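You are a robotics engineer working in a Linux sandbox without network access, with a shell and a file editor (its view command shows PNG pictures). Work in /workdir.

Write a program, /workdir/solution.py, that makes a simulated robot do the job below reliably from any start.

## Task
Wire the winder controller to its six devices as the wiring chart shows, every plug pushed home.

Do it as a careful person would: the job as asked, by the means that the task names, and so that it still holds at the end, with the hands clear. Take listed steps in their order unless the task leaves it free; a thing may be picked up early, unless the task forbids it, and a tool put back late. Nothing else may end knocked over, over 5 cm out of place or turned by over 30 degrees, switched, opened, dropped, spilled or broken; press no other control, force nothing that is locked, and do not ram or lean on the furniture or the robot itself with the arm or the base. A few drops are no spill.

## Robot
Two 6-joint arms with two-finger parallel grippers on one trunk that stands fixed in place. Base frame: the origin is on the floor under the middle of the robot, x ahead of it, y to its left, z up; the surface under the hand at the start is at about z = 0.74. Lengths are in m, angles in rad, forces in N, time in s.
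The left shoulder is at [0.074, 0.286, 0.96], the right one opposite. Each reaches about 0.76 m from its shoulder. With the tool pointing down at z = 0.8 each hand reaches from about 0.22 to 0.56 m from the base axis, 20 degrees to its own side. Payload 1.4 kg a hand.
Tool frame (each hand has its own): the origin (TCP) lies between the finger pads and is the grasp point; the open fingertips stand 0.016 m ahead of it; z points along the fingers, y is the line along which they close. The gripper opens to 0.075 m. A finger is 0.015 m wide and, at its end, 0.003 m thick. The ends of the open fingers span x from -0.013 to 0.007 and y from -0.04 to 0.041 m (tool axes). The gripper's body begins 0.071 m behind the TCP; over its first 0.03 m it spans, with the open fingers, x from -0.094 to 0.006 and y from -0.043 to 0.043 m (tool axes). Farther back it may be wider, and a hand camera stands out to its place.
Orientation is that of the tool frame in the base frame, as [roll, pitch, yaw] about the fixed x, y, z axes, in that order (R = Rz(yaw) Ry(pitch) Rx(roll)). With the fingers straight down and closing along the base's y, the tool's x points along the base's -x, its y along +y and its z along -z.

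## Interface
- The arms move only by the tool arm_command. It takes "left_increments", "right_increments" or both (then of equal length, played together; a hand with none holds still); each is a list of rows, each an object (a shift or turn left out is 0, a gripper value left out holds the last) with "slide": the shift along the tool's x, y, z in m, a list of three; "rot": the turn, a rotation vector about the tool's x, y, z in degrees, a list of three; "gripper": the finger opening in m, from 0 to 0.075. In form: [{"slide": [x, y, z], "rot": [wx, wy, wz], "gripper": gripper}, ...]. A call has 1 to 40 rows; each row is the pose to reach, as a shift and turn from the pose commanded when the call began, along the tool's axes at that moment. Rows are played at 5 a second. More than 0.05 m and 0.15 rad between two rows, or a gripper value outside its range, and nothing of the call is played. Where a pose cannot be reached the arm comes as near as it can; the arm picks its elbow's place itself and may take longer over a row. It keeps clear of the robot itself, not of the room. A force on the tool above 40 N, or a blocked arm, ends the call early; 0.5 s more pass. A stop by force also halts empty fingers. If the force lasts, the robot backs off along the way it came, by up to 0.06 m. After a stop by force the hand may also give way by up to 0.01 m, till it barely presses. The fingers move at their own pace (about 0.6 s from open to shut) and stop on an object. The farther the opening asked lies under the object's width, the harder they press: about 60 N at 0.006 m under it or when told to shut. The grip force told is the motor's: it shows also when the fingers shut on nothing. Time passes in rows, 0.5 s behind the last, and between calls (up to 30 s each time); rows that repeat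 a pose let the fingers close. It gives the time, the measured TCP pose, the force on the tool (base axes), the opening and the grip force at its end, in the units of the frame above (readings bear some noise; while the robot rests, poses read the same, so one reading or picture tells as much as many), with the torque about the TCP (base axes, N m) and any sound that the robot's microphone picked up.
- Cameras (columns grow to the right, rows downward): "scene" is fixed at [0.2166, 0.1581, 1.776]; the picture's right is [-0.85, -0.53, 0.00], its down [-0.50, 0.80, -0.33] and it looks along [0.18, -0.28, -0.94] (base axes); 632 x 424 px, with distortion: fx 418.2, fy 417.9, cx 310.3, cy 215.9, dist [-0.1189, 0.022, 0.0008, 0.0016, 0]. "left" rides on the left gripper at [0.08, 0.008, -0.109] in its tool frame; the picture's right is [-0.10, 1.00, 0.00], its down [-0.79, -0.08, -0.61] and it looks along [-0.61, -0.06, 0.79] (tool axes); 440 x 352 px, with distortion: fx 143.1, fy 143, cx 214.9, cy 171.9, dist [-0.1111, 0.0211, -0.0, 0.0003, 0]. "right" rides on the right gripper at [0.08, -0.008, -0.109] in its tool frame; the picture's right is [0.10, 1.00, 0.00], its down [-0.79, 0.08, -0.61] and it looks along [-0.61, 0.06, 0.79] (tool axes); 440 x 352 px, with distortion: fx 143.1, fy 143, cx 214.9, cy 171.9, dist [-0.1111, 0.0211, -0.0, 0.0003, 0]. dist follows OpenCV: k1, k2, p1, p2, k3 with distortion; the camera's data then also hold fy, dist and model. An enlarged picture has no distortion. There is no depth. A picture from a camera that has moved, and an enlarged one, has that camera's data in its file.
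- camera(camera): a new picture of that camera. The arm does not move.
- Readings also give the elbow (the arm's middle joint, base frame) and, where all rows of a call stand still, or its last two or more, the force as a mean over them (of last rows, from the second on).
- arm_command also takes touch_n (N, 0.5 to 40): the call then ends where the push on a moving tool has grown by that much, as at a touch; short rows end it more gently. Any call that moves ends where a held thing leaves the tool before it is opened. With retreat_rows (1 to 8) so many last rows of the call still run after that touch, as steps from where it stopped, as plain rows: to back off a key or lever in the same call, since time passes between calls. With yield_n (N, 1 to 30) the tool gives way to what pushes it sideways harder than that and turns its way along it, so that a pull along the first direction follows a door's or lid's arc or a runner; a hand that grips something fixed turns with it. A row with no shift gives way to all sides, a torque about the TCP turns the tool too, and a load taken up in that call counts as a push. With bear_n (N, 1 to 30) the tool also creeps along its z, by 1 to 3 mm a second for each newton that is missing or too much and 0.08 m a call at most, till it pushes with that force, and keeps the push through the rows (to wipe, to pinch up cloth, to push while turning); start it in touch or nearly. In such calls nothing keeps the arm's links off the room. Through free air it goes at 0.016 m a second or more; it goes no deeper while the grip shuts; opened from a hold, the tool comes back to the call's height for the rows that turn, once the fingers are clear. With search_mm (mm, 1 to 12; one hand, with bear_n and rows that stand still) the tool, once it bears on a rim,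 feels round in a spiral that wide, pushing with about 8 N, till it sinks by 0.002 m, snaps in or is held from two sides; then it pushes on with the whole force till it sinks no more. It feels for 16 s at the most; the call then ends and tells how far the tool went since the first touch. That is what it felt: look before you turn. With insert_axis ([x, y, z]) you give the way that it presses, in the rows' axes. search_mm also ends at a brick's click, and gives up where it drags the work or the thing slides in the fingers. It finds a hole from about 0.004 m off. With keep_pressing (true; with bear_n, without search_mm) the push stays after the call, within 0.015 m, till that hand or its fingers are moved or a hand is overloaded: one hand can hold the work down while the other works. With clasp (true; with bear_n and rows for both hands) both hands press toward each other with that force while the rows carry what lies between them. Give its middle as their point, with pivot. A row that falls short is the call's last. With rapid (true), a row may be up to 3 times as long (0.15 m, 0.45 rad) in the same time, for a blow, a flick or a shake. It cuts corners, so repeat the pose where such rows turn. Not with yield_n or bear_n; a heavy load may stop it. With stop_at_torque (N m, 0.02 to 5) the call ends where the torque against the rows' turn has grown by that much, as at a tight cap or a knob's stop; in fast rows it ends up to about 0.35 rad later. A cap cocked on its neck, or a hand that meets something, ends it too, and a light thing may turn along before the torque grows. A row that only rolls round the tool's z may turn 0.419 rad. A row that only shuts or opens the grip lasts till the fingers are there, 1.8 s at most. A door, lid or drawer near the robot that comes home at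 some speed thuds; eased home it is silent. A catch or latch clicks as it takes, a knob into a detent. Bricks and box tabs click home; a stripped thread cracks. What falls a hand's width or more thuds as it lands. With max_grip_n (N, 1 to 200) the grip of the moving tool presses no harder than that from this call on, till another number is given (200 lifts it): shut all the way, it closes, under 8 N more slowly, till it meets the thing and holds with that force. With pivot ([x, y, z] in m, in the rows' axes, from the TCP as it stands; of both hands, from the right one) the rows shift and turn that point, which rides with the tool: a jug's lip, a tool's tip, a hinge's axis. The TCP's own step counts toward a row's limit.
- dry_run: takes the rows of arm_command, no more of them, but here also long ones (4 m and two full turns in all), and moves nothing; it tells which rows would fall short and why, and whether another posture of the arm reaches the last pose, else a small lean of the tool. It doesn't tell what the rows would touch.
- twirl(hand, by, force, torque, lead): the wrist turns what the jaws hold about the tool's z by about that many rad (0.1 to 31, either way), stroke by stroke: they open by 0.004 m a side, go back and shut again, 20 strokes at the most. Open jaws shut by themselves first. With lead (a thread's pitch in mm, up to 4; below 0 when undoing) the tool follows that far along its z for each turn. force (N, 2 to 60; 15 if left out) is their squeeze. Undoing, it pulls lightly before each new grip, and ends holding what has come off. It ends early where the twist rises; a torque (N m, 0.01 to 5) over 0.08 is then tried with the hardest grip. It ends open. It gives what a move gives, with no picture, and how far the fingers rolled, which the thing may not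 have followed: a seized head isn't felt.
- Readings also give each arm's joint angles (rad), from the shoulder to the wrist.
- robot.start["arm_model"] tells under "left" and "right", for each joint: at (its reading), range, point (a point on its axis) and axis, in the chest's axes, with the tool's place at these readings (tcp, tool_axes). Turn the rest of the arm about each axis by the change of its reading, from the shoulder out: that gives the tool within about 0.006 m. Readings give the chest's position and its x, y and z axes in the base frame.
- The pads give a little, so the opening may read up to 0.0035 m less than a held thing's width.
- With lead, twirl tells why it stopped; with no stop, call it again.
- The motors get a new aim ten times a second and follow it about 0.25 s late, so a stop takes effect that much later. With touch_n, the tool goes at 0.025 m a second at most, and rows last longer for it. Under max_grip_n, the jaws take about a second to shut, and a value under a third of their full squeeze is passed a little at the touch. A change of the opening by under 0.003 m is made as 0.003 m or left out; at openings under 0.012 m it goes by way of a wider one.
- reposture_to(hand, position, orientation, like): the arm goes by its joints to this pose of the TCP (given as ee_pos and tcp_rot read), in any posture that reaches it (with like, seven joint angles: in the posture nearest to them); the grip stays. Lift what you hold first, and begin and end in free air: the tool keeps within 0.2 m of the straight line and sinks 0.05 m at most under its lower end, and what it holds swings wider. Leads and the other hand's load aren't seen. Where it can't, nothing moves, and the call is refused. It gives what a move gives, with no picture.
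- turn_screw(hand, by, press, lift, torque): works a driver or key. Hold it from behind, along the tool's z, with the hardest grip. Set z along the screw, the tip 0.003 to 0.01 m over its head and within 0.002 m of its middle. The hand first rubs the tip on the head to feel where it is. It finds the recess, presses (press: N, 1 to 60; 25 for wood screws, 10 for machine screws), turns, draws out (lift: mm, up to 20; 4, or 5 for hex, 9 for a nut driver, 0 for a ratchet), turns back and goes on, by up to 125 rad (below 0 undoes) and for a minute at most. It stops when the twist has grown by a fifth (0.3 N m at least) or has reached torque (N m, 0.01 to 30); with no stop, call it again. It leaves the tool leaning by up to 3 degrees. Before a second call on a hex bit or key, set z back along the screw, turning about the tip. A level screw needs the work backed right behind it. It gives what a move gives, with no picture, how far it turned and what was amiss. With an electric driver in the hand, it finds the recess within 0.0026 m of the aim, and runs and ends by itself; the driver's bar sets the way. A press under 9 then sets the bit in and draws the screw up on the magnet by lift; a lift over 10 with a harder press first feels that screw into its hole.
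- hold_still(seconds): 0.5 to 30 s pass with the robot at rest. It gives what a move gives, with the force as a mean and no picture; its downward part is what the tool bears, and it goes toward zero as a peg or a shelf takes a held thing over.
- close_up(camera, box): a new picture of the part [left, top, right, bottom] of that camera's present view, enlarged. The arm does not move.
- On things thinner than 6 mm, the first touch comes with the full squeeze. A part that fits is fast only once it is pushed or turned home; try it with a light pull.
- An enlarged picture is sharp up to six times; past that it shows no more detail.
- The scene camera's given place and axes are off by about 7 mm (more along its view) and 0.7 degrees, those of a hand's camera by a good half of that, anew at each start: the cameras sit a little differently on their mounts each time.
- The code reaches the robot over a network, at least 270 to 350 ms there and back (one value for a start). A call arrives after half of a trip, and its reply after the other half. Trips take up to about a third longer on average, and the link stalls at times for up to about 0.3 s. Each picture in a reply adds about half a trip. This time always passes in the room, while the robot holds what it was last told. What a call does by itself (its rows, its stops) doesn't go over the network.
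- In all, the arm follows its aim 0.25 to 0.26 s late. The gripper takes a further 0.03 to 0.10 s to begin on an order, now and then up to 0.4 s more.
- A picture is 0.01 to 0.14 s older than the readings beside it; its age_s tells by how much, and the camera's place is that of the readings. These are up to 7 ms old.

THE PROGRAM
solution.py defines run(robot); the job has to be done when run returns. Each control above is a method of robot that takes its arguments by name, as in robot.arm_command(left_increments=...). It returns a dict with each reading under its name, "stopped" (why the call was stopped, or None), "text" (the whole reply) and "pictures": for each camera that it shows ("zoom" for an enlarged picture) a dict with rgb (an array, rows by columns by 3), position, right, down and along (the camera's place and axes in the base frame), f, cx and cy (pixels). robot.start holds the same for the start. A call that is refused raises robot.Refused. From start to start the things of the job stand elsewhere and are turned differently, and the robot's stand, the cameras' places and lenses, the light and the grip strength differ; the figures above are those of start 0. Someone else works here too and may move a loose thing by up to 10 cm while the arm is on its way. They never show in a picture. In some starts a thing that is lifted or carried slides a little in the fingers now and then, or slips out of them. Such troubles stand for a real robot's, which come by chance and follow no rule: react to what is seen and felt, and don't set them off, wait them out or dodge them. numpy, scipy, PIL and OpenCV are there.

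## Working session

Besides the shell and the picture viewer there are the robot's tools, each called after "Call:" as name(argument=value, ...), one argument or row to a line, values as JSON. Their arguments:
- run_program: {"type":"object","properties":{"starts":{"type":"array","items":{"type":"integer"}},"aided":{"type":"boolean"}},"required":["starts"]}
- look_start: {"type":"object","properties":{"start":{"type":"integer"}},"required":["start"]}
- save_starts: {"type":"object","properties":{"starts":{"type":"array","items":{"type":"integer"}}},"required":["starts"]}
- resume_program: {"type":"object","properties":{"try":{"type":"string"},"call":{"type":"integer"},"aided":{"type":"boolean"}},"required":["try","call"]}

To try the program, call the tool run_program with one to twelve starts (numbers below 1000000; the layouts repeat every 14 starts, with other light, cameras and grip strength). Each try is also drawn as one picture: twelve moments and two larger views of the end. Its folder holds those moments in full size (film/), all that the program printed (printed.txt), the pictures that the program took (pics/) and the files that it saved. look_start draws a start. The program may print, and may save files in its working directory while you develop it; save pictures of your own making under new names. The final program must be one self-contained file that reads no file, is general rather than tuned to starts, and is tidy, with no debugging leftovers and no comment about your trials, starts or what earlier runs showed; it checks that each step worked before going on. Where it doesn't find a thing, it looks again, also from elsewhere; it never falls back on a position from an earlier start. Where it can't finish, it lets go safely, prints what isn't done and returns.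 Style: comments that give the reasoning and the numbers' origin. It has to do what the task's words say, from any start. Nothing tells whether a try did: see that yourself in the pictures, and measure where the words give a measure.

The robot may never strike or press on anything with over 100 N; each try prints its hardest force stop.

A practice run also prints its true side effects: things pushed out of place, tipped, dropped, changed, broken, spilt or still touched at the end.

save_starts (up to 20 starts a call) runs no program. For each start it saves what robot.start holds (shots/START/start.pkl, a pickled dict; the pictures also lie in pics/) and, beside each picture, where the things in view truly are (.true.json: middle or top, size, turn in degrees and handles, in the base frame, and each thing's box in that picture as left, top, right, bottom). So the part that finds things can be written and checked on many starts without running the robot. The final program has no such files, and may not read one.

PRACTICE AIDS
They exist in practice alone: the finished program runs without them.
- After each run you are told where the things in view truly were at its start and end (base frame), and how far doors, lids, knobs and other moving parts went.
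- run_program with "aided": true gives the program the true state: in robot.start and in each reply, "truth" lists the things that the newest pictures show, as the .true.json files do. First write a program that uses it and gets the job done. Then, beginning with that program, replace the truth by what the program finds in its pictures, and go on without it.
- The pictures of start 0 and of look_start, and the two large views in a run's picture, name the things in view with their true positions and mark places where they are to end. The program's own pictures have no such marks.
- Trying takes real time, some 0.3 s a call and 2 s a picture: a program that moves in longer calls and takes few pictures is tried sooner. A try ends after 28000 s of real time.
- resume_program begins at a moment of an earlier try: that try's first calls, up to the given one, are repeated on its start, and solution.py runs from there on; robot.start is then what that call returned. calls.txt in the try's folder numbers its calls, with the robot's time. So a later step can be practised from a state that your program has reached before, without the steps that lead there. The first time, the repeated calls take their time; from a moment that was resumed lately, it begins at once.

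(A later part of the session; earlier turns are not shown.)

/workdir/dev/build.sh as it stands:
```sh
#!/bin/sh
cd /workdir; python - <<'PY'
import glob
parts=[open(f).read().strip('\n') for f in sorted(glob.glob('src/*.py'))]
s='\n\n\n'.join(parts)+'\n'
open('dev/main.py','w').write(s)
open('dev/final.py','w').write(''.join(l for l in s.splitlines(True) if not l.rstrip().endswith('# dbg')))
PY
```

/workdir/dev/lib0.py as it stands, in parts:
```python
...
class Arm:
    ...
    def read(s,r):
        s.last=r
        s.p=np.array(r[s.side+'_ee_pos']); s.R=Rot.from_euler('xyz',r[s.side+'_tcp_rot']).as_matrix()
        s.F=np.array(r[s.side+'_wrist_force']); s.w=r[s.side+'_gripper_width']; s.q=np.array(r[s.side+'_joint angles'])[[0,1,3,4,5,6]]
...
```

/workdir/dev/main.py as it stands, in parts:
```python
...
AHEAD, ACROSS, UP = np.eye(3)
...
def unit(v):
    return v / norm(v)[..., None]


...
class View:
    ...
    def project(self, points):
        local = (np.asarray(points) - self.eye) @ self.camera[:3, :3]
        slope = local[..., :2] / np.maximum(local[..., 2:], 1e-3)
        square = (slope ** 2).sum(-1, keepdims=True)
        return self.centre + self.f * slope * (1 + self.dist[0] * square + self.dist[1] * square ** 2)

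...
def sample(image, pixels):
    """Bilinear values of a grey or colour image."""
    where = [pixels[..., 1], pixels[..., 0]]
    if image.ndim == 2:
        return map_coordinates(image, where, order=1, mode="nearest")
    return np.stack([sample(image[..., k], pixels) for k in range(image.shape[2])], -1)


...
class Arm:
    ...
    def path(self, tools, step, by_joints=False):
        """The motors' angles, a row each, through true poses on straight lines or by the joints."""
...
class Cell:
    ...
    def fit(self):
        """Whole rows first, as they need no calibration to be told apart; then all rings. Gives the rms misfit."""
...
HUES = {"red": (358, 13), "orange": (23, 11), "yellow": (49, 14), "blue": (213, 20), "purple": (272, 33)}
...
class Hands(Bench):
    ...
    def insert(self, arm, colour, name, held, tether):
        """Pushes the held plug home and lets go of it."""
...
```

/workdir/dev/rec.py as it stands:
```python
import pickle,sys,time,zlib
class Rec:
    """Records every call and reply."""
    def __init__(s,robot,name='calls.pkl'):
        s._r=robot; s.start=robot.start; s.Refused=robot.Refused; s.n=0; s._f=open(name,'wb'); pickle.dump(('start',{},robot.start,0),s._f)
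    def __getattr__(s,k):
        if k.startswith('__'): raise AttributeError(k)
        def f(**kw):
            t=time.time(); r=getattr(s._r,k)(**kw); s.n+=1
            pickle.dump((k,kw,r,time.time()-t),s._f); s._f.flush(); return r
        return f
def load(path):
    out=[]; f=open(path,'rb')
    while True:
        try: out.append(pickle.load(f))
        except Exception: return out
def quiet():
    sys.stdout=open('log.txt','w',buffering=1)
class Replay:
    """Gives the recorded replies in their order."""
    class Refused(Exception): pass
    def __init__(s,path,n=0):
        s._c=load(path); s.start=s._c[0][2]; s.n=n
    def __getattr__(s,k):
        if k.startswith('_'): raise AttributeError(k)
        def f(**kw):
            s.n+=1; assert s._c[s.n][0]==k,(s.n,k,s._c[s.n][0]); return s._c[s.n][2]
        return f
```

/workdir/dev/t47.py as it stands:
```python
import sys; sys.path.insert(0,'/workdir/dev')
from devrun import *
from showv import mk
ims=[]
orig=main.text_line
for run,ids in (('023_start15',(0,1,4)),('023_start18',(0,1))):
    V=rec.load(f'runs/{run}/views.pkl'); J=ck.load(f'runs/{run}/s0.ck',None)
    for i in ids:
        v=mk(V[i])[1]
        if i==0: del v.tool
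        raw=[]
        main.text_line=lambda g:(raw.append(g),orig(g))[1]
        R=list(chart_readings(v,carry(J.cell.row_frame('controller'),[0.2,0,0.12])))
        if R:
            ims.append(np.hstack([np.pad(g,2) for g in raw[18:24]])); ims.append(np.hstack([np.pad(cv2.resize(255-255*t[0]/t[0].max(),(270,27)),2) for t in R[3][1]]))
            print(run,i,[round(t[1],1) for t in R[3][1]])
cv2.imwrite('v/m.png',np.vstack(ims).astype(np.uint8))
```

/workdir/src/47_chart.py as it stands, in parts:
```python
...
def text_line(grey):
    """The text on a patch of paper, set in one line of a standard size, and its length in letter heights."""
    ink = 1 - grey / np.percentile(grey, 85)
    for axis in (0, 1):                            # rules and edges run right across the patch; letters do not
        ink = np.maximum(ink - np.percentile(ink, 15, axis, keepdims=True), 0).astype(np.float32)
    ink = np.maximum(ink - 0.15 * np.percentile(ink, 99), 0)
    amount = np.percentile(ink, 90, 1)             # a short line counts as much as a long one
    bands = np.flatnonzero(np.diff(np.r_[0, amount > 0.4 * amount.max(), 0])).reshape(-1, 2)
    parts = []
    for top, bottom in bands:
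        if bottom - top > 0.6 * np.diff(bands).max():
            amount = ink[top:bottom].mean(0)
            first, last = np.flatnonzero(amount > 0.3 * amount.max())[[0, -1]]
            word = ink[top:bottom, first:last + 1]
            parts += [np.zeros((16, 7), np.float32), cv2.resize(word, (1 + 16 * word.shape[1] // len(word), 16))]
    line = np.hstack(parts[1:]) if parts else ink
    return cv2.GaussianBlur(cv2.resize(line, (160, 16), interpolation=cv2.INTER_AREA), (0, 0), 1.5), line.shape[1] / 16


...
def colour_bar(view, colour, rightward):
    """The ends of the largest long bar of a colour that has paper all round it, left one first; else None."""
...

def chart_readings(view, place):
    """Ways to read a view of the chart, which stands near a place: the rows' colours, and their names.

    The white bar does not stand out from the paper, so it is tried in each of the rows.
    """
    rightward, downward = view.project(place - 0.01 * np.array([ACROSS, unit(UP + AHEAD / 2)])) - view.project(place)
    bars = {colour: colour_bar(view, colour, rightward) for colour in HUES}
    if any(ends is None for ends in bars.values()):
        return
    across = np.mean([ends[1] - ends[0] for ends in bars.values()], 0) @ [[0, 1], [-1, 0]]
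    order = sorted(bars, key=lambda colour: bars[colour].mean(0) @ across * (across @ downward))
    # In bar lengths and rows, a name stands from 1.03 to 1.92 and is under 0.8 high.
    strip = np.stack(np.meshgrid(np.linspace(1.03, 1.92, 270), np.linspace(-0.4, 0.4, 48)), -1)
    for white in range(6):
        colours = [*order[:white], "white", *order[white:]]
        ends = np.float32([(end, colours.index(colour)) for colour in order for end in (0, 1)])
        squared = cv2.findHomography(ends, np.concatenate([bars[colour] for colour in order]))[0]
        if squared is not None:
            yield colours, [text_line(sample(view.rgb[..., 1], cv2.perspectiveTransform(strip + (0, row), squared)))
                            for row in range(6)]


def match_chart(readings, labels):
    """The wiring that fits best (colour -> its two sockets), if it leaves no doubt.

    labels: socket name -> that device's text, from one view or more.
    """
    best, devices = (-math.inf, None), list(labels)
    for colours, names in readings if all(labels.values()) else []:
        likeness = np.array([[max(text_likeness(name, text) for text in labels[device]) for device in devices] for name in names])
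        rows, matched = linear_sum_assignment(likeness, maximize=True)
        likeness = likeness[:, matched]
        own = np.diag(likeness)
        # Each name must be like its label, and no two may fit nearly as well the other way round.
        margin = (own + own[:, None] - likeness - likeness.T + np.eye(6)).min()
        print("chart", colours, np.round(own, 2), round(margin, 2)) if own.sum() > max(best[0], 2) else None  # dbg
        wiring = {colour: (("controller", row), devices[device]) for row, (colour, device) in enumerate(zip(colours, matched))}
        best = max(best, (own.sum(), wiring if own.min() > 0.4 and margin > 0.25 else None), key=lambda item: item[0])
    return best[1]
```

View /workdir/v/m.png

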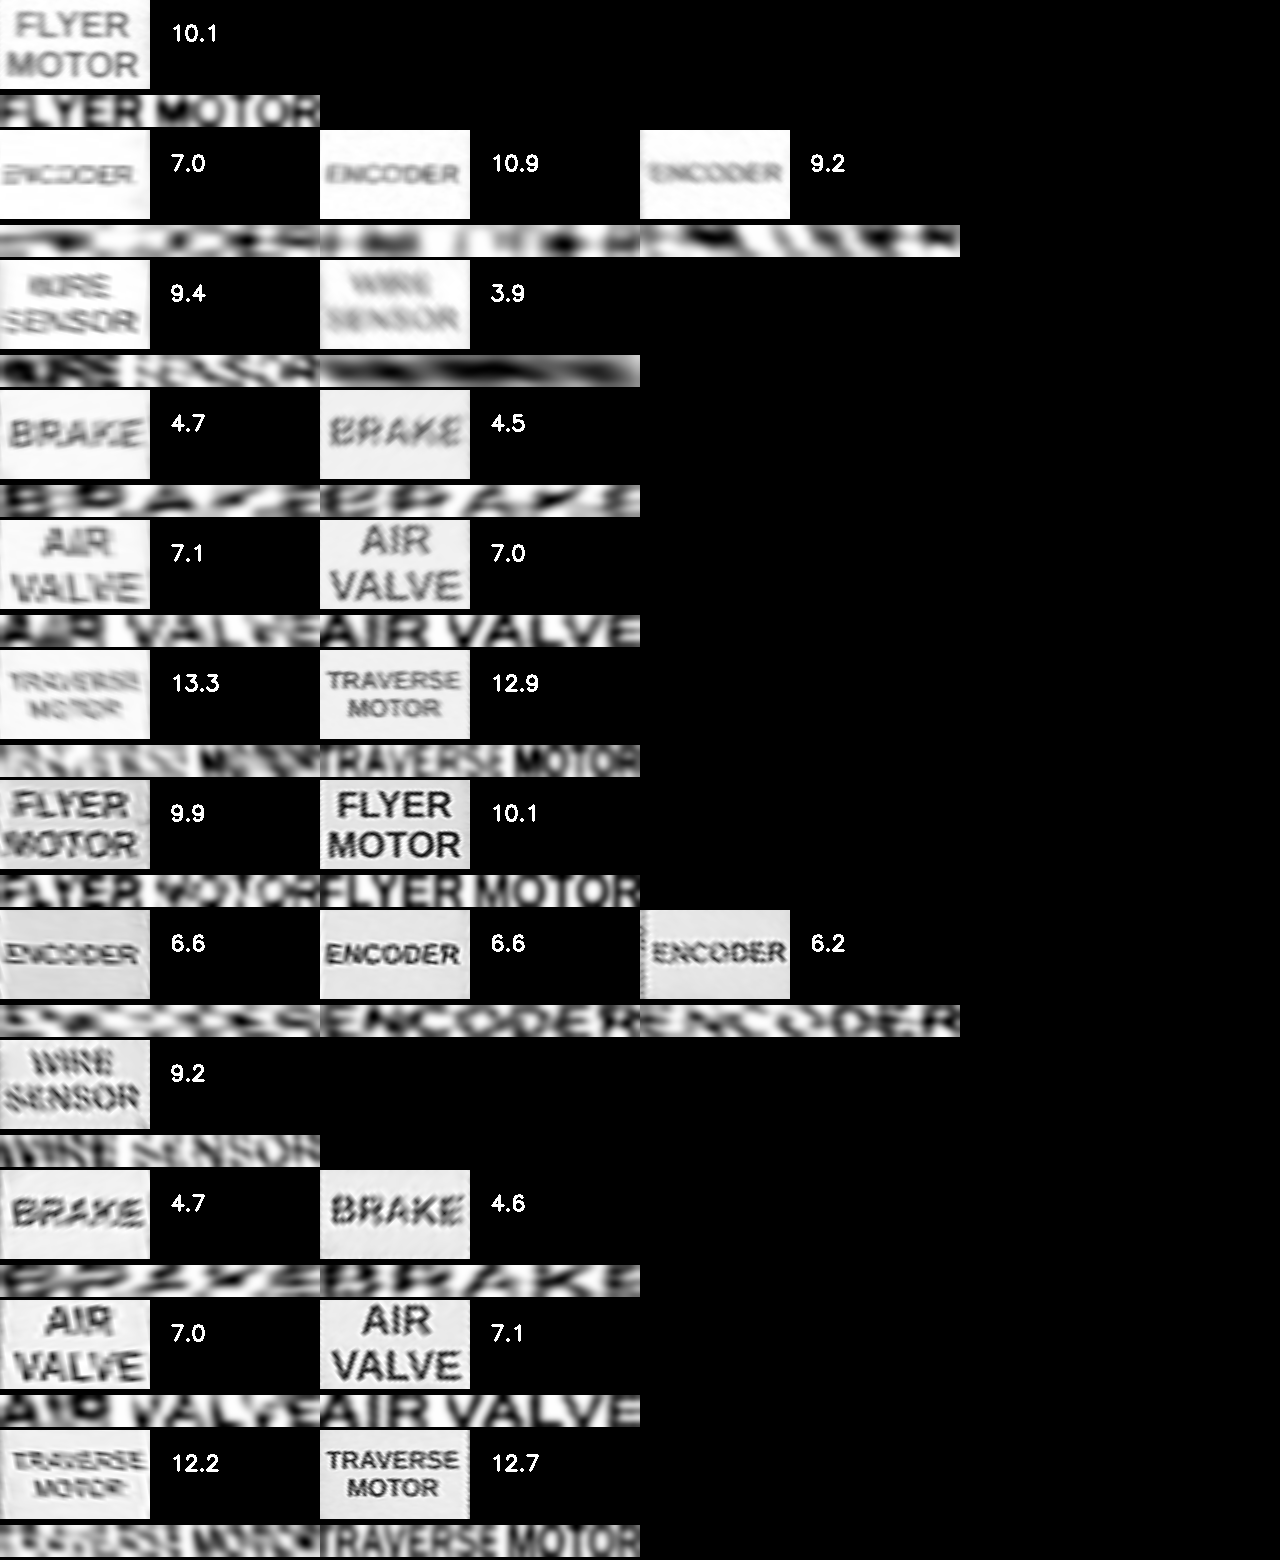

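```bash
cd /workdir && sed -i 's/ink - np.percentile(ink, 15, axis, keepdims=True)/ink - np.percentile(ink, 2, axis, keepdims=True)/' src/47_chart.py && sh dev/build.sh && python3 dev/t50.py && python3 dev/t47.py
```

```text
020_start0 [[10.3, 9.6, 9.6], [7.3, 6.6, 6.2], [10.2, 9.2], [4.8, 4.8], [7.1, 7.1], [13.8, 12.8]]
020_start5 [[9.8, 9.8], [6.6, 6.6], [9.4, 9.6], [4.9, 4.9], [7.2, 7.2], [13.1, 13.3]]
023_start15 [[9.9], [6.4, 7.0, 6.9], [9.6, 10.9], [4.8, 4.8], [7.1, 7.0], [12.2, 12.9]]
023_start18 [[9.9, 9.9], [6.3, 6.6, 6.3], [9.2], [4.6, 4.6], [7.0, 6.9], [14.1, 12.7]]
('023_start15', 0) 6 ['ok 0.54/1.0', 'ok 0.58/1.0', 'ok 0.42/0.88', 'ok 0.63/1.0']
('023_start15', 1) 6 ['ok 0.59/1.0', 'ok 0.63/1.0', 'ok 0.47/0.97', 'ok 0.70/1.0']
('023_start15', 2) 6 ['ok 0.59/1.0', 'ok 0.48/1.0', '-- 0.29/0.82', 'ok 0.43/1.0']
('023_start15', 3) 6 ['ok 0.60/1.0', 'ok 0.62/1.0', 'ok 0.50/0.96', 'ok 0.70/1.0']
('023_start15', 4) 6 ['-- 0.13/0.49', '-- 0.15/0.51', '-- 0.13/0.48', '-- 0.10/0.51']
('023_start15', 5) 6 ['-- 0.30/0.85', '-- 0.24/0.98', '-- 0.05/0.49', '-- 0.22/0.9']
('023_start15', 6) 6 ['ok 0.44/0.88', 'ok 0.45/0.88', '-- 0.33/0.45', 'ok 0.45/1.0']
('023_start18', 0) 6 ['ok 0.52/1.0', 'ok 0.59/1.0', '-- 0.37/0.84', 'ok 0.61/1.0']
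('023_start18', 1) 6 ['ok 0.54/1.0', 'ok 0.59/1.0', '-- 0.36/0.81', 'ok 0.66/1.0']
('023_start18', 2) 6 ['-- 0.29/0.49', '-- 0.25/0.5', '-- 0.27/0.37', '-- 0.22/0.57']
('023_start18', 3) 0 ['-- ', '-- ', '-- ', '-- ']
('023_start18', 4) 6 ['ok 0.53/1.0', 'ok 0.59/1.0', '-- 0.39/0.85', 'ok 0.60/1.0']
('023_start18', 5) 6 ['ok 0.52/1.0', 'ok 0.57/1.0', 'ok 0.41/0.93', 'ok 0.64/1.0']
('023_start18', 6) 6 ['ok 0.50/1.0', 'ok 0.55/1.0', '-- 0.40/0.92', 'ok 0.65/1.0']
('lowres', 0) 6 ['ok 0.68/1.0', 'ok 0.70/1.0', 'ok 0.59/1.0', 'ok 0.54/1.0']
('lowres', 1) 6 ['ok 0.71/1.0', 'ok 0.77/1.0', 'ok 0.63/0.93', 'ok 0.51/1.0']
('lowres', 2) 6 ['ok 0.62/1.0', 'ok 0.68/1.0', 'ok 0.55/1.0', 'ok 0.55/1.0']
('lowres', 3) 6 ['ok 0.76/1.0', 'ok 0.68/1.0', 'ok 0.63/1.0', '-- 0.38/0.91']
('lowres', 4) 6 ['ok 0.75/1.0', 'ok 0.76/1.0', 'ok 0.62/1.0', 'ok 0.59/1.0']
('lowres', 5) 6 ['ok 0.62/0.96', 'ok 0.55/0.85', 'ok 0.52/0.88', '-- 0.22/0.6']
('lowres', 6) 6 ['ok 0.78/1.0', 'ok 0.77/1.0', 'ok 0.64/1.0', 'ok 0.46/0.99']
('lowres', 7) 6 ['ok 0.64/1.0', 'ok 0.67/1.0', 'ok 0.45/0.9', 'ok 0.67/1.0']
('lowres', 8) 6 ['ok 0.74/1.0', 'ok 0.73/1.0', 'ok 0.60/1.0', 'ok 0.42/0.99']
('lowres', 9) 6 ['ok 0.71/1.0', 'ok 0.76/1.0', 'ok 0.61/1.0', 'ok 0.54/1.0']
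('lowres', 10) 6 ['ok 0.72/1.0', 'ok 0.73/1.0', 'ok 0.64/1.0', 'WRONG0.66/0.93']
('lowres', 11) 6 ['ok 0.68/1.0', 'ok 0.70/1.0', 'ok 0.57/1.0', 'ok 0.56/1.0']
('lowres', 12) 6 ['ok 0.73/1.0', 'ok 0.67/1.0', 'ok 0.63/1.0', '-- 0.33/0.89']
('lowres', 13) 6 ['ok 0.67/1.0', 'ok 0.71/1.0', 'ok 0.60/0.93', 'ok 0.42/0.94']
023_start15 0 [11.4, 11.6, 7.9, 5.7, 8.4, 14.2]
023_start15 1 [10.9, 11.6, 7.9, 5.7, 8.2, 14.1]
023_start15 4 [6.7, 11.4, 7.9, 5.7, 8.3, 14.9]
023_start18 0 [11.4, 11.4, 8.2, 5.5, 8.1, 14.1]
023_start18 1 [10.6, 11.1, 7.9, 5.6, 8.1, 15.0]
```

View /workdir/v/m.png

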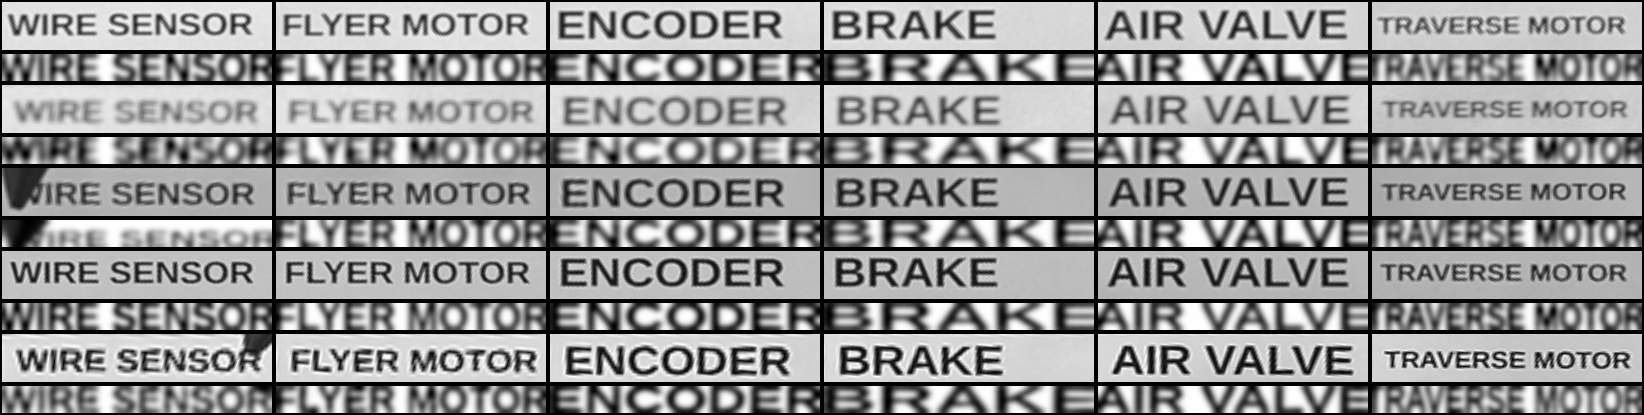

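```bash
cd /workdir && python3 - <<'EOF'
p='src/47_chart.py'; s=open(p).read()
a=s.index('def chart_readings'); b=s.index('def match_chart')
s=s[:a]+'''def chart_readings(view, place):
    """Ways to read a view of the chart, which stands near a place: the rows' colours, and their names.

    The white bar does not stand out from the paper. It is in the row that leaves the others evenly spaced.
    """
    rightward, downward = view.project(place - 0.01 * np.array([ACROSS, unit(UP + AHEAD / 2)])) - view.project(place)
    bars = {colour: colour_bar(view, colour, rightward) for colour in HUES}
    if any(ends is None for ends in bars.values()):
        return
    across = np.mean([ends[1] - ends[0] for ends in bars.values()], 0) @ [[0, 1], [-1, 0]]
    order = sorted(bars, key=lambda colour: bars[colour].mean(0) @ across * (across @ downward))
    pixels, fits = np.concatenate([bars[colour] for colour in order]), []
    for white in range(6):
        colours = [*order[:white], "white", *order[white:]]
        ends = np.array([(end, colours.index(colour)) for colour in order for end in (0, 1)], float)
        squared = cv2.findHomography(ends, pixels)[0]
        if squared is not None:
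            fits.append((np.abs(cv2.perspectiveTransform(pixels[None], np.linalg.inv(squared)) - ends).max(), colours, squared))
    # In bar lengths and rows, a name stands from 1.02 to 1.93 and is under 0.8 high.
    strip = np.stack(np.meshgrid(np.linspace(1.02, 1.93, 238), np.linspace(-0.4, 0.4, 48)), -1)
    print("chart fits", np.round([fit[0] for fit in fits], 3))  # dbg
    for misfit, colours, squared in fits:
        if misfit < min(0.12, 1.2 * min(fits)[0]):     # the first and the last row fit alike
            yield colours, [text_line(sample(view.rgb[..., 1], cv2.perspectiveTransform(strip + (0, row), squared)))
                            for row in range(6)]


'''+s[b:]
s=s.replace("wiring if own.min() > 0.4 and margin > 0.25","wiring if own.min() > 0.3 and margin > 0.45")
open(p,'w').write(s)
EOF
sh dev/build.sh && python3 dev/t50.py
```

```text
020_start0 [[10.3, 9.6, 9.6], [7.3, 6.6, 6.2], [10.2, 9.2], [4.8, 4.8], [7.1, 7.1], [13.8, 12.8]]
020_start5 [[9.8, 9.8], [6.6, 6.6], [9.4, 9.6], [4.9, 4.9], [7.2, 7.2], [13.1, 13.3]]
023_start15 [[9.9], [6.4, 7.0, 6.9], [9.6, 10.9], [4.8, 4.8], [7.1, 7.0], [12.2, 12.9]]
023_start18 [[9.9, 9.9], [6.3, 6.6, 6.3], [9.2], [4.6, 4.6], [7.0, 6.9], [14.1, 12.7]]
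chart fits [0.28  0.512 0.733 0.008 0.694 0.28 ]
chart fits [0.289 0.609 0.695 0.011 0.67  0.289]
chart fits [0.289 0.559 0.711 0.018 0.706 0.289]
chart fits [0.289 0.651 0.692 0.006 0.695 0.289]
chart fits [0.283 0.548 0.705 0.007 0.684 0.283]
chart fits [0.286 0.57  0.709 0.008 0.692 0.286]
chart fits [0.28  0.557 0.693 0.007 0.669 0.28 ]
chart fits [0.279 0.462 0.736 0.005 0.678 0.279]
chart fits [0.29  0.63  0.705 0.005 0.704 0.29 ]
chart fits [0.288 0.571 0.693 0.005 0.681 0.288]
chart fits [0.286 0.592 0.685 0.003 0.676 0.286]
chart fits [0.286 0.564 0.697 0.008 0.689 0.286]
chart fits [0.285 0.581 0.706 0.005 0.685 0.285]
chart fits [0.286 0.49  0.747 0.02  0.687 0.286]
chart fits [0.283 0.491 0.739 0.018 0.688 0.283]
chart fits [0.297 0.467 0.761 0.029 0.675 0.297]
chart fits [0.273 0.456 0.7   0.019 0.684 0.273]
chart fits [0.268 0.445 0.681 0.017 0.684 0.268]
chart fits [0.288 0.49  0.717 0.035 0.669 0.288]
chart fits [0.268 0.5   0.678 0.026 0.683 0.268]
chart fits [0.276 0.468 0.718 0.012 0.686 0.276]
chart fits [0.293 0.484 0.76  0.02  0.677 0.293]
chart fits [0.266 0.501 0.679 0.012 0.691 0.266]
chart fits [0.285 0.463 0.745 0.015 0.666 0.285]
chart fits [0.286 0.479 0.747 0.011 0.684 0.286]
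chart fits [0.275 0.456 0.701 0.014 0.678 0.275]
chart fits [0.293 0.467 0.758 0.026 0.658 0.293]
('023_start15', 0) 1 ['ok 0.59/1.0', 'ok 0.65/1.0', 'ok 0.47/1.0', 'ok 0.70/1.0']
('023_start15', 1) 1 ['ok 0.67/1.0', 'ok 0.70/1.0', 'ok 0.51/0.96', 'ok 0.78/1.0']
('023_start15', 2) 1 ['ok 0.56/1.0', 'ok 0.44/1.0', '-- 0.25/0.75', 'ok 0.42/1.0']
('023_start15', 3) 1 ['-- 0.19/0.55', '-- 0.23/0.52', '-- 0.23/0.57', '-- 0.24/0.64']
('023_start15', 4) 1 ['-- 0.05/0.5', '-- 0.08/0.54', '-- 0.06/0.56', '-- 0.03/0.64']
('023_start15', 5) 1 ['-- 0.27/0.82', '-- 0.23/1.0', '-- 0.07/0.51', '-- 0.19/0.95']
('023_start15', 6) 1 ['ok 0.43/0.98', 'ok 0.53/1.0', 'ok 0.36/0.59', 'ok 0.50/1.0']
('023_start18', 0) 1 ['ok 0.56/1.0', 'ok 0.63/1.0', 'ok 0.44/1.0', 'ok 0.68/1.0']
('023_start18', 1) 1 ['ok 0.43/1.0', 'ok 0.35/1.0', 'ok 0.36/0.84', '-- 0.25/0.94']
('023_start18', 2) 1 ['-- 0.23/0.63', '-- 0.18/0.61', '-- 0.20/0.5', '-- 0.15/0.69']
('023_start18', 3) 0 ['-- ', '-- ', '-- ', '-- ']
('023_start18', 4) 1 ['ok 0.56/1.0', 'ok 0.63/1.0', 'ok 0.45/0.96', 'ok 0.69/1.0']
('023_start18', 5) 1 ['ok 0.59/1.0', 'ok 0.64/1.0', 'ok 0.47/1.0', 'ok 0.71/1.0']
('023_start18', 6) 1 ['ok 0.58/1.0', 'ok 0.63/1.0', 'ok 0.45/1.0', 'ok 0.72/1.0']
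('lowres', 0) 1 ['ok 0.65/1.0', 'ok 0.72/1.0', 'ok 0.57/0.88', 'ok 0.47/0.99']
('lowres', 1) 1 ['ok 0.71/1.0', 'ok 0.78/1.0', 'ok 0.62/0.88', 'ok 0.51/1.0']
('lowres', 2) 1 ['ok 0.67/1.0', 'ok 0.69/1.0', 'ok 0.57/0.95', 'ok 0.56/1.0']
('lowres', 3) 1 ['-- 0.21/0.55', '-- 0.17/0.64', '-- 0.22/0.66', '-- 0.05/0.41']
('lowres', 4) 1 ['ok 0.75/1.0', 'ok 0.79/1.0', 'ok 0.64/1.0', 'ok 0.62/1.0']
('lowres', 5) 1 ['ok 0.43/0.65', 'ok 0.51/0.73', 'ok 0.33/0.68', '-- 0.06/0.47']
('lowres', 6) 1 ['ok 0.77/1.0', 'ok 0.81/1.0', 'ok 0.71/1.0', 'ok 0.52/1.0']
('lowres', 7) 1 ['ok 0.67/1.0', 'ok 0.71/1.0', 'ok 0.49/0.92', 'ok 0.70/1.0']
('lowres', 8) 1 ['ok 0.69/1.0', 'ok 0.78/1.0', 'ok 0.68/0.95', 'ok 0.44/1.0']
('lowres', 9) 1 ['ok 0.74/1.0', 'ok 0.77/1.0', 'ok 0.63/1.0', 'ok 0.58/1.0']
('lowres', 10) 1 ['ok 0.70/1.0', 'ok 0.77/1.0', 'ok 0.65/1.0', 'ok 0.50/1.0']
('lowres', 11) 1 ['ok 0.68/1.0', 'ok 0.74/1.0', 'ok 0.55/0.99', 'ok 0.54/1.0']
('lowres', 12) 1 ['ok 0.63/1.0', 'ok 0.59/1.0', 'ok 0.47/0.98', '-- 0.08/0.84']
('lowres', 13) 1 ['ok 0.64/1.0', 'ok 0.74/1.0', 'ok 0.61/0.85', 'ok 0.40/0.92']
```

```bash
cd /workdir && python3 - <<'EOF'
p='src/47_chart.py'; s=open(p).read()
a=s.index('    pixels, fits ='); b=s.index('def match_chart')
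s=s[:a]+'''    pixels = np.concatenate([bars[colour] for colour in order])
    # In bar lengths and rows, a name stands from 1.04 to 1.92 and is under 0.8 high.
    strip = np.stack(np.meshgrid(np.linspace(1.04, 1.92, 234), np.linspace(-0.4, 0.4, 48)), -1)
    for white in range(6):
        colours = [*order[:white], "white", *order[white:]]
        ends = np.array([[(end, colours.index(colour)) for colour in order for end in (0, 1)]], float)
        squared = cv2.findHomography(ends, pixels)[0]
        # With the gap in a wrong row, some bar is a quarter of a row off or more.
        if squared is not None and np.abs(cv2.perspectiveTransform(pixels[None], np.linalg.inv(squared)) - ends).max() < 0.1:
            yield colours, [text_line(sample(view.rgb[..., 1], cv2.perspectiveTransform(strip + (0, row), squared)))
                            for row in range(6)]


'''+s[b:]
open(p,'w').write(s)
EOF
sh dev/build.sh && python3 dev/t50.py | tail -28; grep -v "^chart\|rank\|checkpoint\|\[view" runs/023_start18/log.txt | cut -c1-220 | tail -150
```

```text
('023_start15', 0) 1 ['ok 0.59/1.0', 'ok 0.64/1.0', 'ok 0.48/1.0', 'ok 0.69/1.0']
('023_start15', 1) 1 ['ok 0.66/1.0', 'ok 0.70/1.0', 'ok 0.52/0.97', 'ok 0.77/1.0']
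('023_start15', 2) 1 ['ok 0.65/1.0', 'ok 0.53/1.0', 'ok 0.34/0.83', 'ok 0.50/1.0']
('023_start15', 3) 1 ['ok 0.67/1.0', 'ok 0.69/1.0', 'ok 0.56/0.96', 'ok 0.76/1.0']
('023_start15', 4) 1 ['-- 0.06/0.5', '-- 0.08/0.56', '-- 0.07/0.56', '-- 0.04/0.63']
('023_start15', 5) 1 ['ok 0.37/0.95', 'ok 0.32/1.0', '-- 0.12/0.58', '-- 0.28/1.0']
('023_start15', 6) 1 ['ok 0.42/0.97', 'ok 0.51/1.0', 'ok 0.37/0.59', 'ok 0.49/1.0']
('023_start18', 0) 1 ['ok 0.56/1.0', 'ok 0.64/1.0', 'ok 0.43/0.97', 'ok 0.67/1.0']
('023_start18', 1) 1 ['ok 0.61/1.0', 'ok 0.64/1.0', 'ok 0.43/0.9', 'ok 0.73/1.0']
('023_start18', 2) 1 ['-- 0.23/0.62', '-- 0.18/0.61', '-- 0.20/0.5', '-- 0.15/0.68']
('023_start18', 3) 0 ['-- ', '-- ', '-- ', '-- ']
('023_start18', 4) 1 ['ok 0.54/1.0', 'ok 0.64/1.0', 'ok 0.45/0.98', 'ok 0.67/1.0']
('023_start18', 5) 1 ['ok 0.58/1.0', 'ok 0.63/1.0', 'ok 0.46/1.0', 'ok 0.70/1.0']
('023_start18', 6) 1 ['ok 0.57/1.0', 'ok 0.62/1.0', 'ok 0.45/1.0', 'ok 0.71/1.0']
('lowres', 0) 1 ['ok 0.65/1.0', 'ok 0.72/1.0', 'ok 0.56/0.92', 'ok 0.48/1.0']
('lowres', 1) 1 ['ok 0.72/1.0', 'ok 0.78/1.0', 'ok 0.63/0.91', 'ok 0.52/1.0']
('lowres', 2) 1 ['ok 0.66/1.0', 'ok 0.71/1.0', 'ok 0.58/1.0', 'ok 0.61/1.0']
('lowres', 3) 1 ['ok 0.71/1.0', 'ok 0.73/1.0', 'ok 0.68/1.0', 'ok 0.39/1.0']
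('lowres', 4) 1 ['ok 0.76/1.0', 'ok 0.81/1.0', 'ok 0.65/1.0', 'ok 0.63/1.0']
('lowres', 5) 1 ['ok 0.56/1.0', 'ok 0.60/0.98', 'ok 0.57/0.94', '-- 0.24/0.73']
('lowres', 6) 1 ['ok 0.79/1.0', 'ok 0.82/1.0', 'ok 0.70/1.0', 'ok 0.52/1.0']
('lowres', 7) 1 ['ok 0.68/1.0', 'ok 0.72/1.0', 'ok 0.50/0.92', 'ok 0.70/1.0']
('lowres', 8) 1 ['ok 0.73/1.0', 'ok 0.79/1.0', 'ok 0.67/0.97', 'ok 0.48/1.0']
('lowres', 9) 1 ['ok 0.75/1.0', 'ok 0.78/1.0', 'ok 0.64/1.0', 'ok 0.58/1.0']
('lowres', 10) 1 ['ok 0.71/1.0', 'ok 0.77/1.0', 'ok 0.66/1.0', 'ok 0.51/1.0']
('lowres', 11) 1 ['ok 0.70/1.0', 'ok 0.74/1.0', 'ok 0.55/0.95', 'ok 0.54/1.0']
('lowres', 12) 1 ['ok 0.73/1.0', 'ok 0.74/1.0', 'ok 0.69/1.0', 'ok 0.39/1.0']
('lowres', 13) 1 ['ok 0.65/1.0', 'ok 0.74/1.0', 'ok 0.62/0.88', 'ok 0.42/0.94']
survey: misfit 0.50 {'controller': [0.575, -0.103, -0.007, 0.003], 'right': [0.428, -0.441, -1.582, -0.013], 'left': [0.432, 0.238, 1.568, -0.012]}
Trouble: the wiring chart could not be read
survey: misfit 0.54 {'controller': [0.575, -0.102, -0.006, 0.004], 'right': [0.429, -0.441, -1.58, -0.014], 'left': [0.432, 0.238, 1.57, -0.012]}
Connection white right cost 1.6 [35.  0.  0.] False ('right', 0) [ 0.453 -0.305] -88 spot [ 0.3405 -0.0008  0.7483] t 168.7
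  plug [ 449.9 -301.5  748.9] moved [-2.8  3.9  2.8]
  down [ 0.8 -1.2 -0.1] short -2.2 width 15.0 
  in hand [-1.3  0.  -0.4] [ 0.   0.5 -0.1] 0.94 0.015
  socket [0. 1. 0.] 0.90 depth -9.8
  before: tip [-2.6 -3.4 -3.6] rot [-0.5  0.1  0.3] F [-0.4  5.2 -2.2]  
  drive 24: tip [4.5 2.1 4.8] rot [ 0.6  0.5 -0.2] F [-2.7 -9.8  0.9]  
  drive 29: tip [4.5 3.  6.1] rot [ 0.4  0.5 -0.1] F [-4.1  2.8  0.4]  
  drive 34: tip [2.7 1.6 6.1] rot [-6.1  4.4 -1.9] F [ -0.5 -10.3   0.2]  stopped in row 11 (right hand): the arm was blocked; the commanded pos
  pull 2: tip [ 2.9  0.4 -0.4] rot [-1.4 -3.8  1.9] F [-1.4  7.1  0.2]  
  pull 6: tip [-16.6   3.  -12.1] rot [-1.4  0.3  2.9] F [-1.   8.3 -2.1]  
  in hand [-0.3 -0.1  0.1] [-0.  -0.1 -0.1] 0.91 0.015
  socket [ 0.   0.  -0.2] 0.94 depth 2.0
  before: tip [-0.7  1.1  1.6] rot [ 0.5 -0.3 -0.3] F [ 0.1  9.6 -1.7]  
  drive 24: tip [15.5 -1.  -0.4] rot [ 0.3 -0.2 -1. ] F [-0.3 -8.9 -1.4] snap 
Connection white right cost 1.2 [35.  0.  0.] False ('controller', 3) [0.358 0.01 ] 115 spot None t 237.2
  plug [357.   10.6 749.3] moved [-1.4  0.7  0.9]
  down [1.2 0.1 3.6] short -2.2 width 14.3 
  other fit 0.94
  in hand [ 2.5  0.1 -3.9] [ 0.   0.4 -0.3] 0.65 0.0143
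  socket [0.  0.  1.4] 0.97 depth -5.8
  before: tip [-3.9 -0.6 -4.7] rot [-0.2  0.4  0.2] F [-4.7 -1.   0.6]  
  drive 24: tip [12.   0.2  2.2] rot [ 0.8  0.4 -0. ] F [-5.1 -2.4 -0.6]  
inspect {('controller', 3): [3.3, 3.6, 3.4]}
  down [-1.5  0.3 -2.5] short -4.8 width 15.0 
  drive 24: tip [12.2  0.1  0. ] rot [ 0.9 -0.5  0. ] F [-4.6 -2.2  0.3] snap 
inspect {('controller', 3): [-0.6]}
Connection red right cost 0.2 [35.  0.  0.] False ('right', 2) [0.289 0.076] 98 spot [0.3406 0.0192 0.7483] t 293.9
  plug [287.3  76.6 749.1] moved [-1.3  0.1  1. ]
  down [ 0.9 -1.2  0. ] short -3.0 width 15.0 
  in hand [0.7 0.1 0.1] [ 0.  -0.2  0.2] 0.81 0.015
  socket [0.  1.4 0.4] 0.93 depth -6.3
  before: tip [-3.1 -0.6 -1.3] rot [0.2 0.2 0.2] F [-1.6  2.7 -2.1]  
  drive 24: tip [12.7  0.6  0.1] rot [ 0.2  0.1 -1.2] F [ 0.6 -5.8  0.9] snap 
Connection red right cost 0.7 [35.  0.  0.] False ('controller', 5) [0.374 0.039] 82 spot None t 333.3
  plug [372.7  39.5 749.9] moved [-0.8  0.2  0.5]
  down [-0.2 -0.1  2.6] short -2.7 width 14.3 
  in hand [-1.  -0.1 -2.3] [0.  0.9 0.2] 0.81 0.0143
  socket [0.  0.2 1. ] 0.97 depth -8.6
  before: tip [-5.4 -1.9 -5.5] rot [-0.   0.9 -0.1] F [-4.2  0.7 -0.8]  
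  drive 24: tip [8.5 0.3 3.4] rot [0.2 0.5 0.1] F [-4.9 -0.5  0. ]  
  drive 29: tip [12.5 -0.6  3.7] rot [ 0.3 -0.2 -0.1] F [ 2.3  0.2 -3. ] snap 
Connection orange right cost 6.2 [35.  0.  0.] False ('left', 0) [0.366 0.205] 91 spot [ 0.3096 -0.1606  0.7483] t 369.7
  plug [364.1 205.1 748.1] moved [-1.8 -0.1  0. ]
  down [0.7 0.1 0.4] short -0.4 width 14.3 
  in hand [-0.1  0.1 -0.5] [-0.  -0.4  0.2] 0.93 0.0143
  socket [0.  1.4 0.2] 0.92 depth -13.0
  before: tip [-1.   1.2 -1.8] rot [ 0.3  0.1 -0.1] F [-6.6  3.8 -0.3]  
  drive 24: tip [13.7  0.2  0.3] rot [ 0.4 -0.4  0.8] F [-3.1 -0.2  1.8] snap 
Connection orange right cost 17.1 [ 29.  15. -24.] False ('controller', 1) [ 0.339 -0.105] 170 spot None t 408.9
  plug [ 335.2 -105.1  749.4] moved [-3.3 -0.6  1.8]
  down [-1.1  0.9 -1. ] short -1.2 width 14.6 
  in hand [-1.  -0.   1.2] [ 0.  -0.4 -0.3] 0.92 0.0146
  socket [ 0.  -0.2  0.8] 0.97 depth -11.1
  before: tip [-2.7 -1.2 -1.2] rot [0.  0.3 0. ] F [-6.8 -4.   0.6]  
  drive 24: tip [14.1 -2.3  1. ] rot [ 0.5  0.  -0.3] F [-5.1 -1.7 -0.8] snap 
Connection purple left cost 16.9 [ 40.  -8. -12.] False ('controller', 2) [0.583 0.187] 86 spot [0.3111 0.0994 0.7483] t 444.3
  plug [578.  187.5 746.8] moved [-5.4  0.5  0.4]
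  down [ 1.1  2.6 -1.3] short -2.2 width 15.0 
Trouble: the left hand was stopped on its way: stopped in row 13 (left hand): the force on the tool passed its limit at 40 N (the readings are from after the stop); the commanded pose is now the measured one
Connection blue right cost 3.0 [29.  0. 12.] False ('right', 1) [ 0.577 -0.39 ] -86 spot [0.3406 0.0192 0.7483] t 470.1
  plug [ 575.  -390.6  748.2] moved [-1.7 -0.4  2. ]
  down [-0.4 -0.6 -0.7] short -2.3 width 14.6 
  in hand [-2.3 -0.   0.4] [ 0.  -2.1  0.3] 0.92 0.0146
  socket [0.  1.2 0.2] 0.90 depth -10.1
  before: tip [-3.8  3.6  0.5] rot [0.8 0.2 0.3] F [-1.5  1.  -1.5]  
  drive 24: tip [13.8 -1.   0.9] rot [ 0.4  0.3 -0.9] F [-0.5 -1.5 -2.3] snap 
Connection blue right cost 0.9 [35.  0.  0.] False ('controller', 4) [0.39  0.019] 55 spot None t 515.7
  plug [390.4  22.6 752.7] moved [-0.   3.3  3.2]
  down [ 2.4 -0.2  1.8] short 3.6 width 14.3 
  other fit 0.63
  in hand [-6.6 -0.1  0.4] [ 0.  -1.8 -0.1] 0.74 0.0143
  socket [0.  0.2 1. ] 0.97 depth -11.9
  before: tip [-4.2 -0.1 -0.1] rot [0.1 0.3 0.4] F [-4.6 -1.3  1.2]  
  drive 24: tip [9.4 0.2 0.8] rot [ 0.6  0.2 -0.2] F [-6.7 -2.9 -0.6] snap 
Connection purple right cost 13.4 [40.  0.  0.] False ('left', 1) [0.505 0.167] 56 spot [ 0.3096 -0.1606  0.7483] t 545.0
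  plug [502.6 166.  748.2] moved [-2.9 -0.7  1.2]
  down [ 0.7  1.1 -0.4] short -5.7 width 15.0 
  in hand [-0.9  0.   0. ] [ 0.   0.  -0.4] 0.78 0.015
  socket [ 0.   1.8 -0.2] 0.90 depth -11.4
  before: tip [-2.4 -0.1 -2.2] rot [-0.   0.  -0.1] F [-6.8  5.8  1. ]  
  drive 24: tip [14.7 -0.1  1.1] rot [-0.2 -0.5  0.3] F [  7.5 -10.6  -1.3] snap 
Relaying purple left cost 33.3 [10.  0.  0.] False [ 0.4733 -0.0131] False 0.216 landing [0.5058 0.0582] [ 0.866 -0.5  ] t 581.3
  down [ 0.9  1.8 -2.6] short -2.8 width 2.4 
  lay [0.468 0.002 1.006] 100.2
  lay [0.506 0.058 0.886] 6.2
  lay [0.506 0.058 0.921] 2.2
Connection purple right cost 2.8 [35.  0.  0.] False ('controller', 2) [0.425 0.018] -38 spot None t 605.2
  plug [423.9  20.7 749.6] moved [-1.3  3.2  1.4]
  down [-0.3 -1.2 -0.1] short -1.4 width 15.0 
  in hand [-0.7  0.2  0.2] [ 0.  -0.5  0.5] 0.79 0.0146
  socket [0.  0.  1.2] 0.97 depth -12.8
  before: tip [-1.4 -1.5 -2.1] rot [-0.  -0.  -0.1] F [-6.8 -3.5  0.4]  
  drive 24: tip [13.5 -1.8 -0.3] rot [ 0.4  0.5 -0.1] F [-10.6  -5.6   0.3] snap 
Connection yellow right cost 20.8 [35.  8.  0.] False ('controller', 0) [ 0.405 -0.353] -87 spot [ 0.3096 -0.1606  0.7483] t 641.6
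  plug [ 405.7 -354.7  748.8] moved [ 0.3 -1.9  1.1]
  down [-2.3  0.2 -0.4] short -1.1 width 15.0 
  in hand [ 0.3 -0.   0.6] [ 0.   0.2 -0.3] 0.96 0.015
  socket [ 0.  -0.4  0.6] 0.97 depth -8.2
  before: tip [-5.8 -2.7 -8. ] rot [-0.3  0.7  0.3] F [ 0.1  1.3 -0.3]  
  drive 24: tip [14.6 -1.1  0.4] rot [ 0.8  0.4 -0.2] F [ 5.5  5.2 -2. ] snap 
Connection yellow left cost 6.7 [22.  0.  0.] False ('left', 2) [ 0.352 -0.114] -43 spot None t 678.0
  plug [ 349.6 -115.4  747.5] moved [-2.  -1.6 -0.8]
  down [ 0.1  2.3 -0.2] short -2.4 width 15.0 
  in hand [ 1.3 -0.2  0.3] [ 0.  -0.2 -0.3] 0.96 0.0146
  socket [ 0.   1.8 -0.6] 0.87 depth -1.9
  before: tip [-2.2 -1.1  2. ] rot [-0.4  0.  -0.3] F [-5.  -8.9 -0.9]  
  drive 24: tip [ 5.9 -2.6  2.2] rot [-1.5  0.7  0.3] F [-3.3 -2.  -2.4]  
  drive 29: tip [ 5.8 -3.2  2.2] rot [-1.2  0.6  0.1] F [-3.2 -5.6 -2.1]  
  drive 34: tip [ 4.3 -3.1 -7.4] rot [-10.1   5.1   2. ] F [-2.3 -3.5 -0.6]  stopped in row 11 (left hand): the arm was blocked; the commanded pose
  pull 2: tip [-0.3  0.1  9.2] rot [-1.1 -3.  -0.5] F [-1.9 -2.3 -1.1]  
  pull 6: tip [-27.7  -0.    4.5] rot [-1.3  1.  -1.6] F [2.6 6.7 0.6]  
  other fit 0.61
  in hand [-0.4 -0.8  0.8] [-0.  -1.1 -1.9] 0.68 0.0146
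  socket [0. 0. 0.] 0.00 depth 1.9
  in hand [-0.1  0.7 -0.7] [-0.   2.1  1.7] 0.88 0.0146
  socket [ 0.  -0.8  0.4] 0.86 depth -5.2
  before: tip [-1.2 -0.6 -3.4] rot [0.1 0.2 0.1] F [ -4.  -10.1  -1.8]  
  drive 24: tip [15.5  1.   0.5] rot [-0.8 -0.8  0.5] F [-0.1  0.1 -3.3] snap 
inspect {('left', 2): [-0.5], ('left', 1): [-0.6], ('left', 0): [-0.5]}
inspect {('controller', 0): [0.4], ('controller', 2): [-1.0], ('controller', 1): [0.2]}
inspect {('controller', 3): [0.4], ('controller', 5): [-0.8], ('controller', 4): [0.2]}
inspect {('right', 2): [-0.2], ('right', 1): [-0.4], ('right', 0): [0.2]}
All twelve plugs are home.
wiring right
```

```bash
cd /workdir && python3 - <<'EOF'
import sys; sys.path.insert(0,'dev')
import rec,numpy as np
np.set_printoptions(precision=3,suppress=True,linewidth=200)
C=rec.load('runs/023_start18/calls.pkl')
for i,(k,kw,r,dt) in enumerate(C):
    if 440<r.get('time',0)<475:
        print(i,k,r['time'],[ (n,len(v)) for n,v in kw.items() if 'incre' in n], r.get('left_ee_pos'),r.get('left_tcp_rot'),r.get('left_wrist_force'),r.get('left_gripper_width'),r.get('left_elbow'),r.get('left_joint angles'),(r.get('stopped') or '')[:200])
        if r.get('stopped'): print(r['text'][:900]); 
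EOF
grep -n "view\|checkpoint\|Connection\|Relay" runs/023_start18/log.txt | sed -n 28,50p | cut -c1-100; ls runs/023_start18/film
```

```text
189 arm_command 440.9 [('right_increments', 13)] [0.2449, 0.4545, 0.9994] [3.128, -0.037, -2.519] [0.3, 0.5, 0.5] 0.0751 [0.0921, 0.326, 1.2231] [-0.675, 0.082, 0.0, 1.67, 1.426, 1.587, -0.052] 
191 arm_command 444.3 [('right_increments', 9)] [0.2451, 0.4543, 0.9994] [3.128, -0.036, -2.52] [0.5, 1.0, -0.3] 0.0751 [0.0931, 0.3258, 1.2232] [-0.674, 0.082, 0.0, 1.67, 1.426, 1.587, -0.052] 
193 arm_command 447.5 [('right_increments', 6)] [0.2451, 0.4542, 0.9994] [3.128, -0.036, -2.52] [-0.4, -0.4, 0.1] 0.0751 [0.0931, 0.3258, 1.2232] [-0.674, 0.082, 0.0, 1.67, 1.426, 1.587, -0.052] 
194 arm_command 451.1 [('left_increments', 13)] [0.5843, 0.1833, 0.7917] [-2.927, 0.665, -1.63] [5.5, -1.4, 0.6] 0.0449 [0.3091, 0.2081, 1.0579] [0.356, 1.19, 0.0, 0.77, 1.147, 2.264, 1.78] 
196 arm_command 453.6 [('left_increments', 5)] [0.5749, 0.179, 0.7603] [-2.935, 0.694, -1.606] [-1.8, 1.0, 2.3] 0.0299 [0.3108, 0.2001, 1.043] [0.379, 1.251, 0.0, 0.78, 1.134, 2.29, 1.848] 
197 arm_command 456.0 [('left_increments', 5)] [0.5754, 0.1786, 0.7573] [-2.934, 0.697, -1.607] [0.4, -0.6, -0.4] 0.015 [0.312, 0.1999, 1.0409] [0.379, 1.258, 0.0, 0.78, 1.126, 2.292, 1.847] 
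198 arm_command 459.6 [('left_increments', 40)] [0.571, 0.0903, 0.9146] [-2.796, 0.408, -2.566] [-2.8, -0.9, -5.1] 0.0146 [0.2521, 0.228, 1.1481] [0.361, 0.777, 0.0, 1.068, 0.777, 1.672, 0.838] stopped in row 13 (left hand): the force on the tool passed its limit at 40 N (the readings are from after the stop); the commanded pose is now the measured one
time: 459.6
left_ee_pos: [0.571, 0.0903, 0.9146]
left_tcp_rot: [-2.796, 0.408, -2.566]
left_wrist_force: [-2.8, -0.9, -5.1]
left_torque: [0.02, -0.07, 0.03]
left_gripper_width: 0.0146
left_gripper_force: 52.7
left_joint angles: [0.361, 0.777, 0.0, 1.068, 0.777, 1.672, 0.838]
left_elbow: [0.2521, 0.228, 1.1481]
right_ee_pos: [0.2461, -0.4562, 1.0024]
right_tcp_rot: [3.138, -0.042, 2.613]
right_wrist_force: [0.2, -0.3, -0.3]
right_torque: [0.0, -0.03, 0.0]
right_gripper_width: 0.0748
right_gripper_force: 0.1
right_joint angles: [-0.672, 0.096, 0.0, 1.644, 1.443, 1.573, -0.141]
right_elbow: [0.095, -0.3279, 1.2231]
left joints allow a turn about the tool's z of: [2.967, -1.222]
chest position: [-0.0, -0.0002, 0.9601]
chest axes: [[1.0, 0.0001, -0.0001], [-0.0001, 1.0, 0.0001], [0.0001, -0.0001, 1.0]]
stops so far: 2, the hardest at 40 N
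stopped in row 13 (left hand): the force on the tool p
199 arm_command 464.3 [('left_increments', 17)] [0.5083, 0.1247, 0.8128] [-3.105, 0.749, -1.965] [-0.6, -0.2, -1.7] 0.0275 [0.268, 0.175, 1.1017] [0.543, 1.004, 0.0, 1.061, 1.164, 2.316, 1.738] 
200 arm_command 467.3 [('left_increments', 10)] [0.368, 0.0694, 0.9913] [3.108, 0.169, -3.044] [-3.5, 2.9, -3.9] 0.0751 [0.1761, 0.2161, 1.193] [0.627, 0.487, 0.0, 1.154, 1.396, 1.707, 0.721] 
202 arm_command 470.1 [('left_increments', 6)] [0.2627, -0.1293, 0.9968] [-3.11, 0.501, 2.974] [0.4, 4.8, -1.9] 0.0751 [0.126, 0.13, 1.168] [1.199, 0.665, 0.0, 0.88, 1.295, 1.977, 0.96] 
229:    [view 26 top]
230:    [view 27 top]
236:Connection red right cost 0.7 [35.  0.  0.] False ('controller', 5) [0.374 0.039] 82 spot None t
244:checkpoint s6 after call 163
245:    [view 30 top]
246:    [view 31 top]
251:Connection orange right cost 6.2 [35.  0.  0.] False ('left', 0) [0.366 0.205] 91 spot [ 0.3096 
258:checkpoint s7 after call 176
259:    [view 34 top]
260:    [view 35 top]
265:Connection orange right cost 17.1 [ 29.  15. -24.] False ('controller', 1) [ 0.339 -0.105] 170 s
272:checkpoint s8 after call 188
273:    [view 38 top]
274:    [view 39 top]
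278:Connection purple left cost 16.9 [ 40.  -8. -12.] False ('controller', 2) [0.583 0.187] 86 spot 
282:checkpoint s9 after call 199
283:    [view 41 top]
284:    [view 42 top]
288:Connection blue right cost 3.0 [29.  0. 12.] False ('right', 1) [ 0.577 -0.39 ] -86 spot [0.3406
295:checkpoint s10 after call 213
296:    [view 45 top]
297:    [view 46 top]
301:Connection blue right cost 0.9 [35.  0.  0.] False ('controller', 4) [0.39  0.019] 55 spot None 
00_0s.png
01_27s.png
02_63s.png
03_90s.png
04_122s.png
05_162s.png
06_234s.png
07_294s.png
08_370s.png
09_464s.png
10_611s.png
11_751s.png
```

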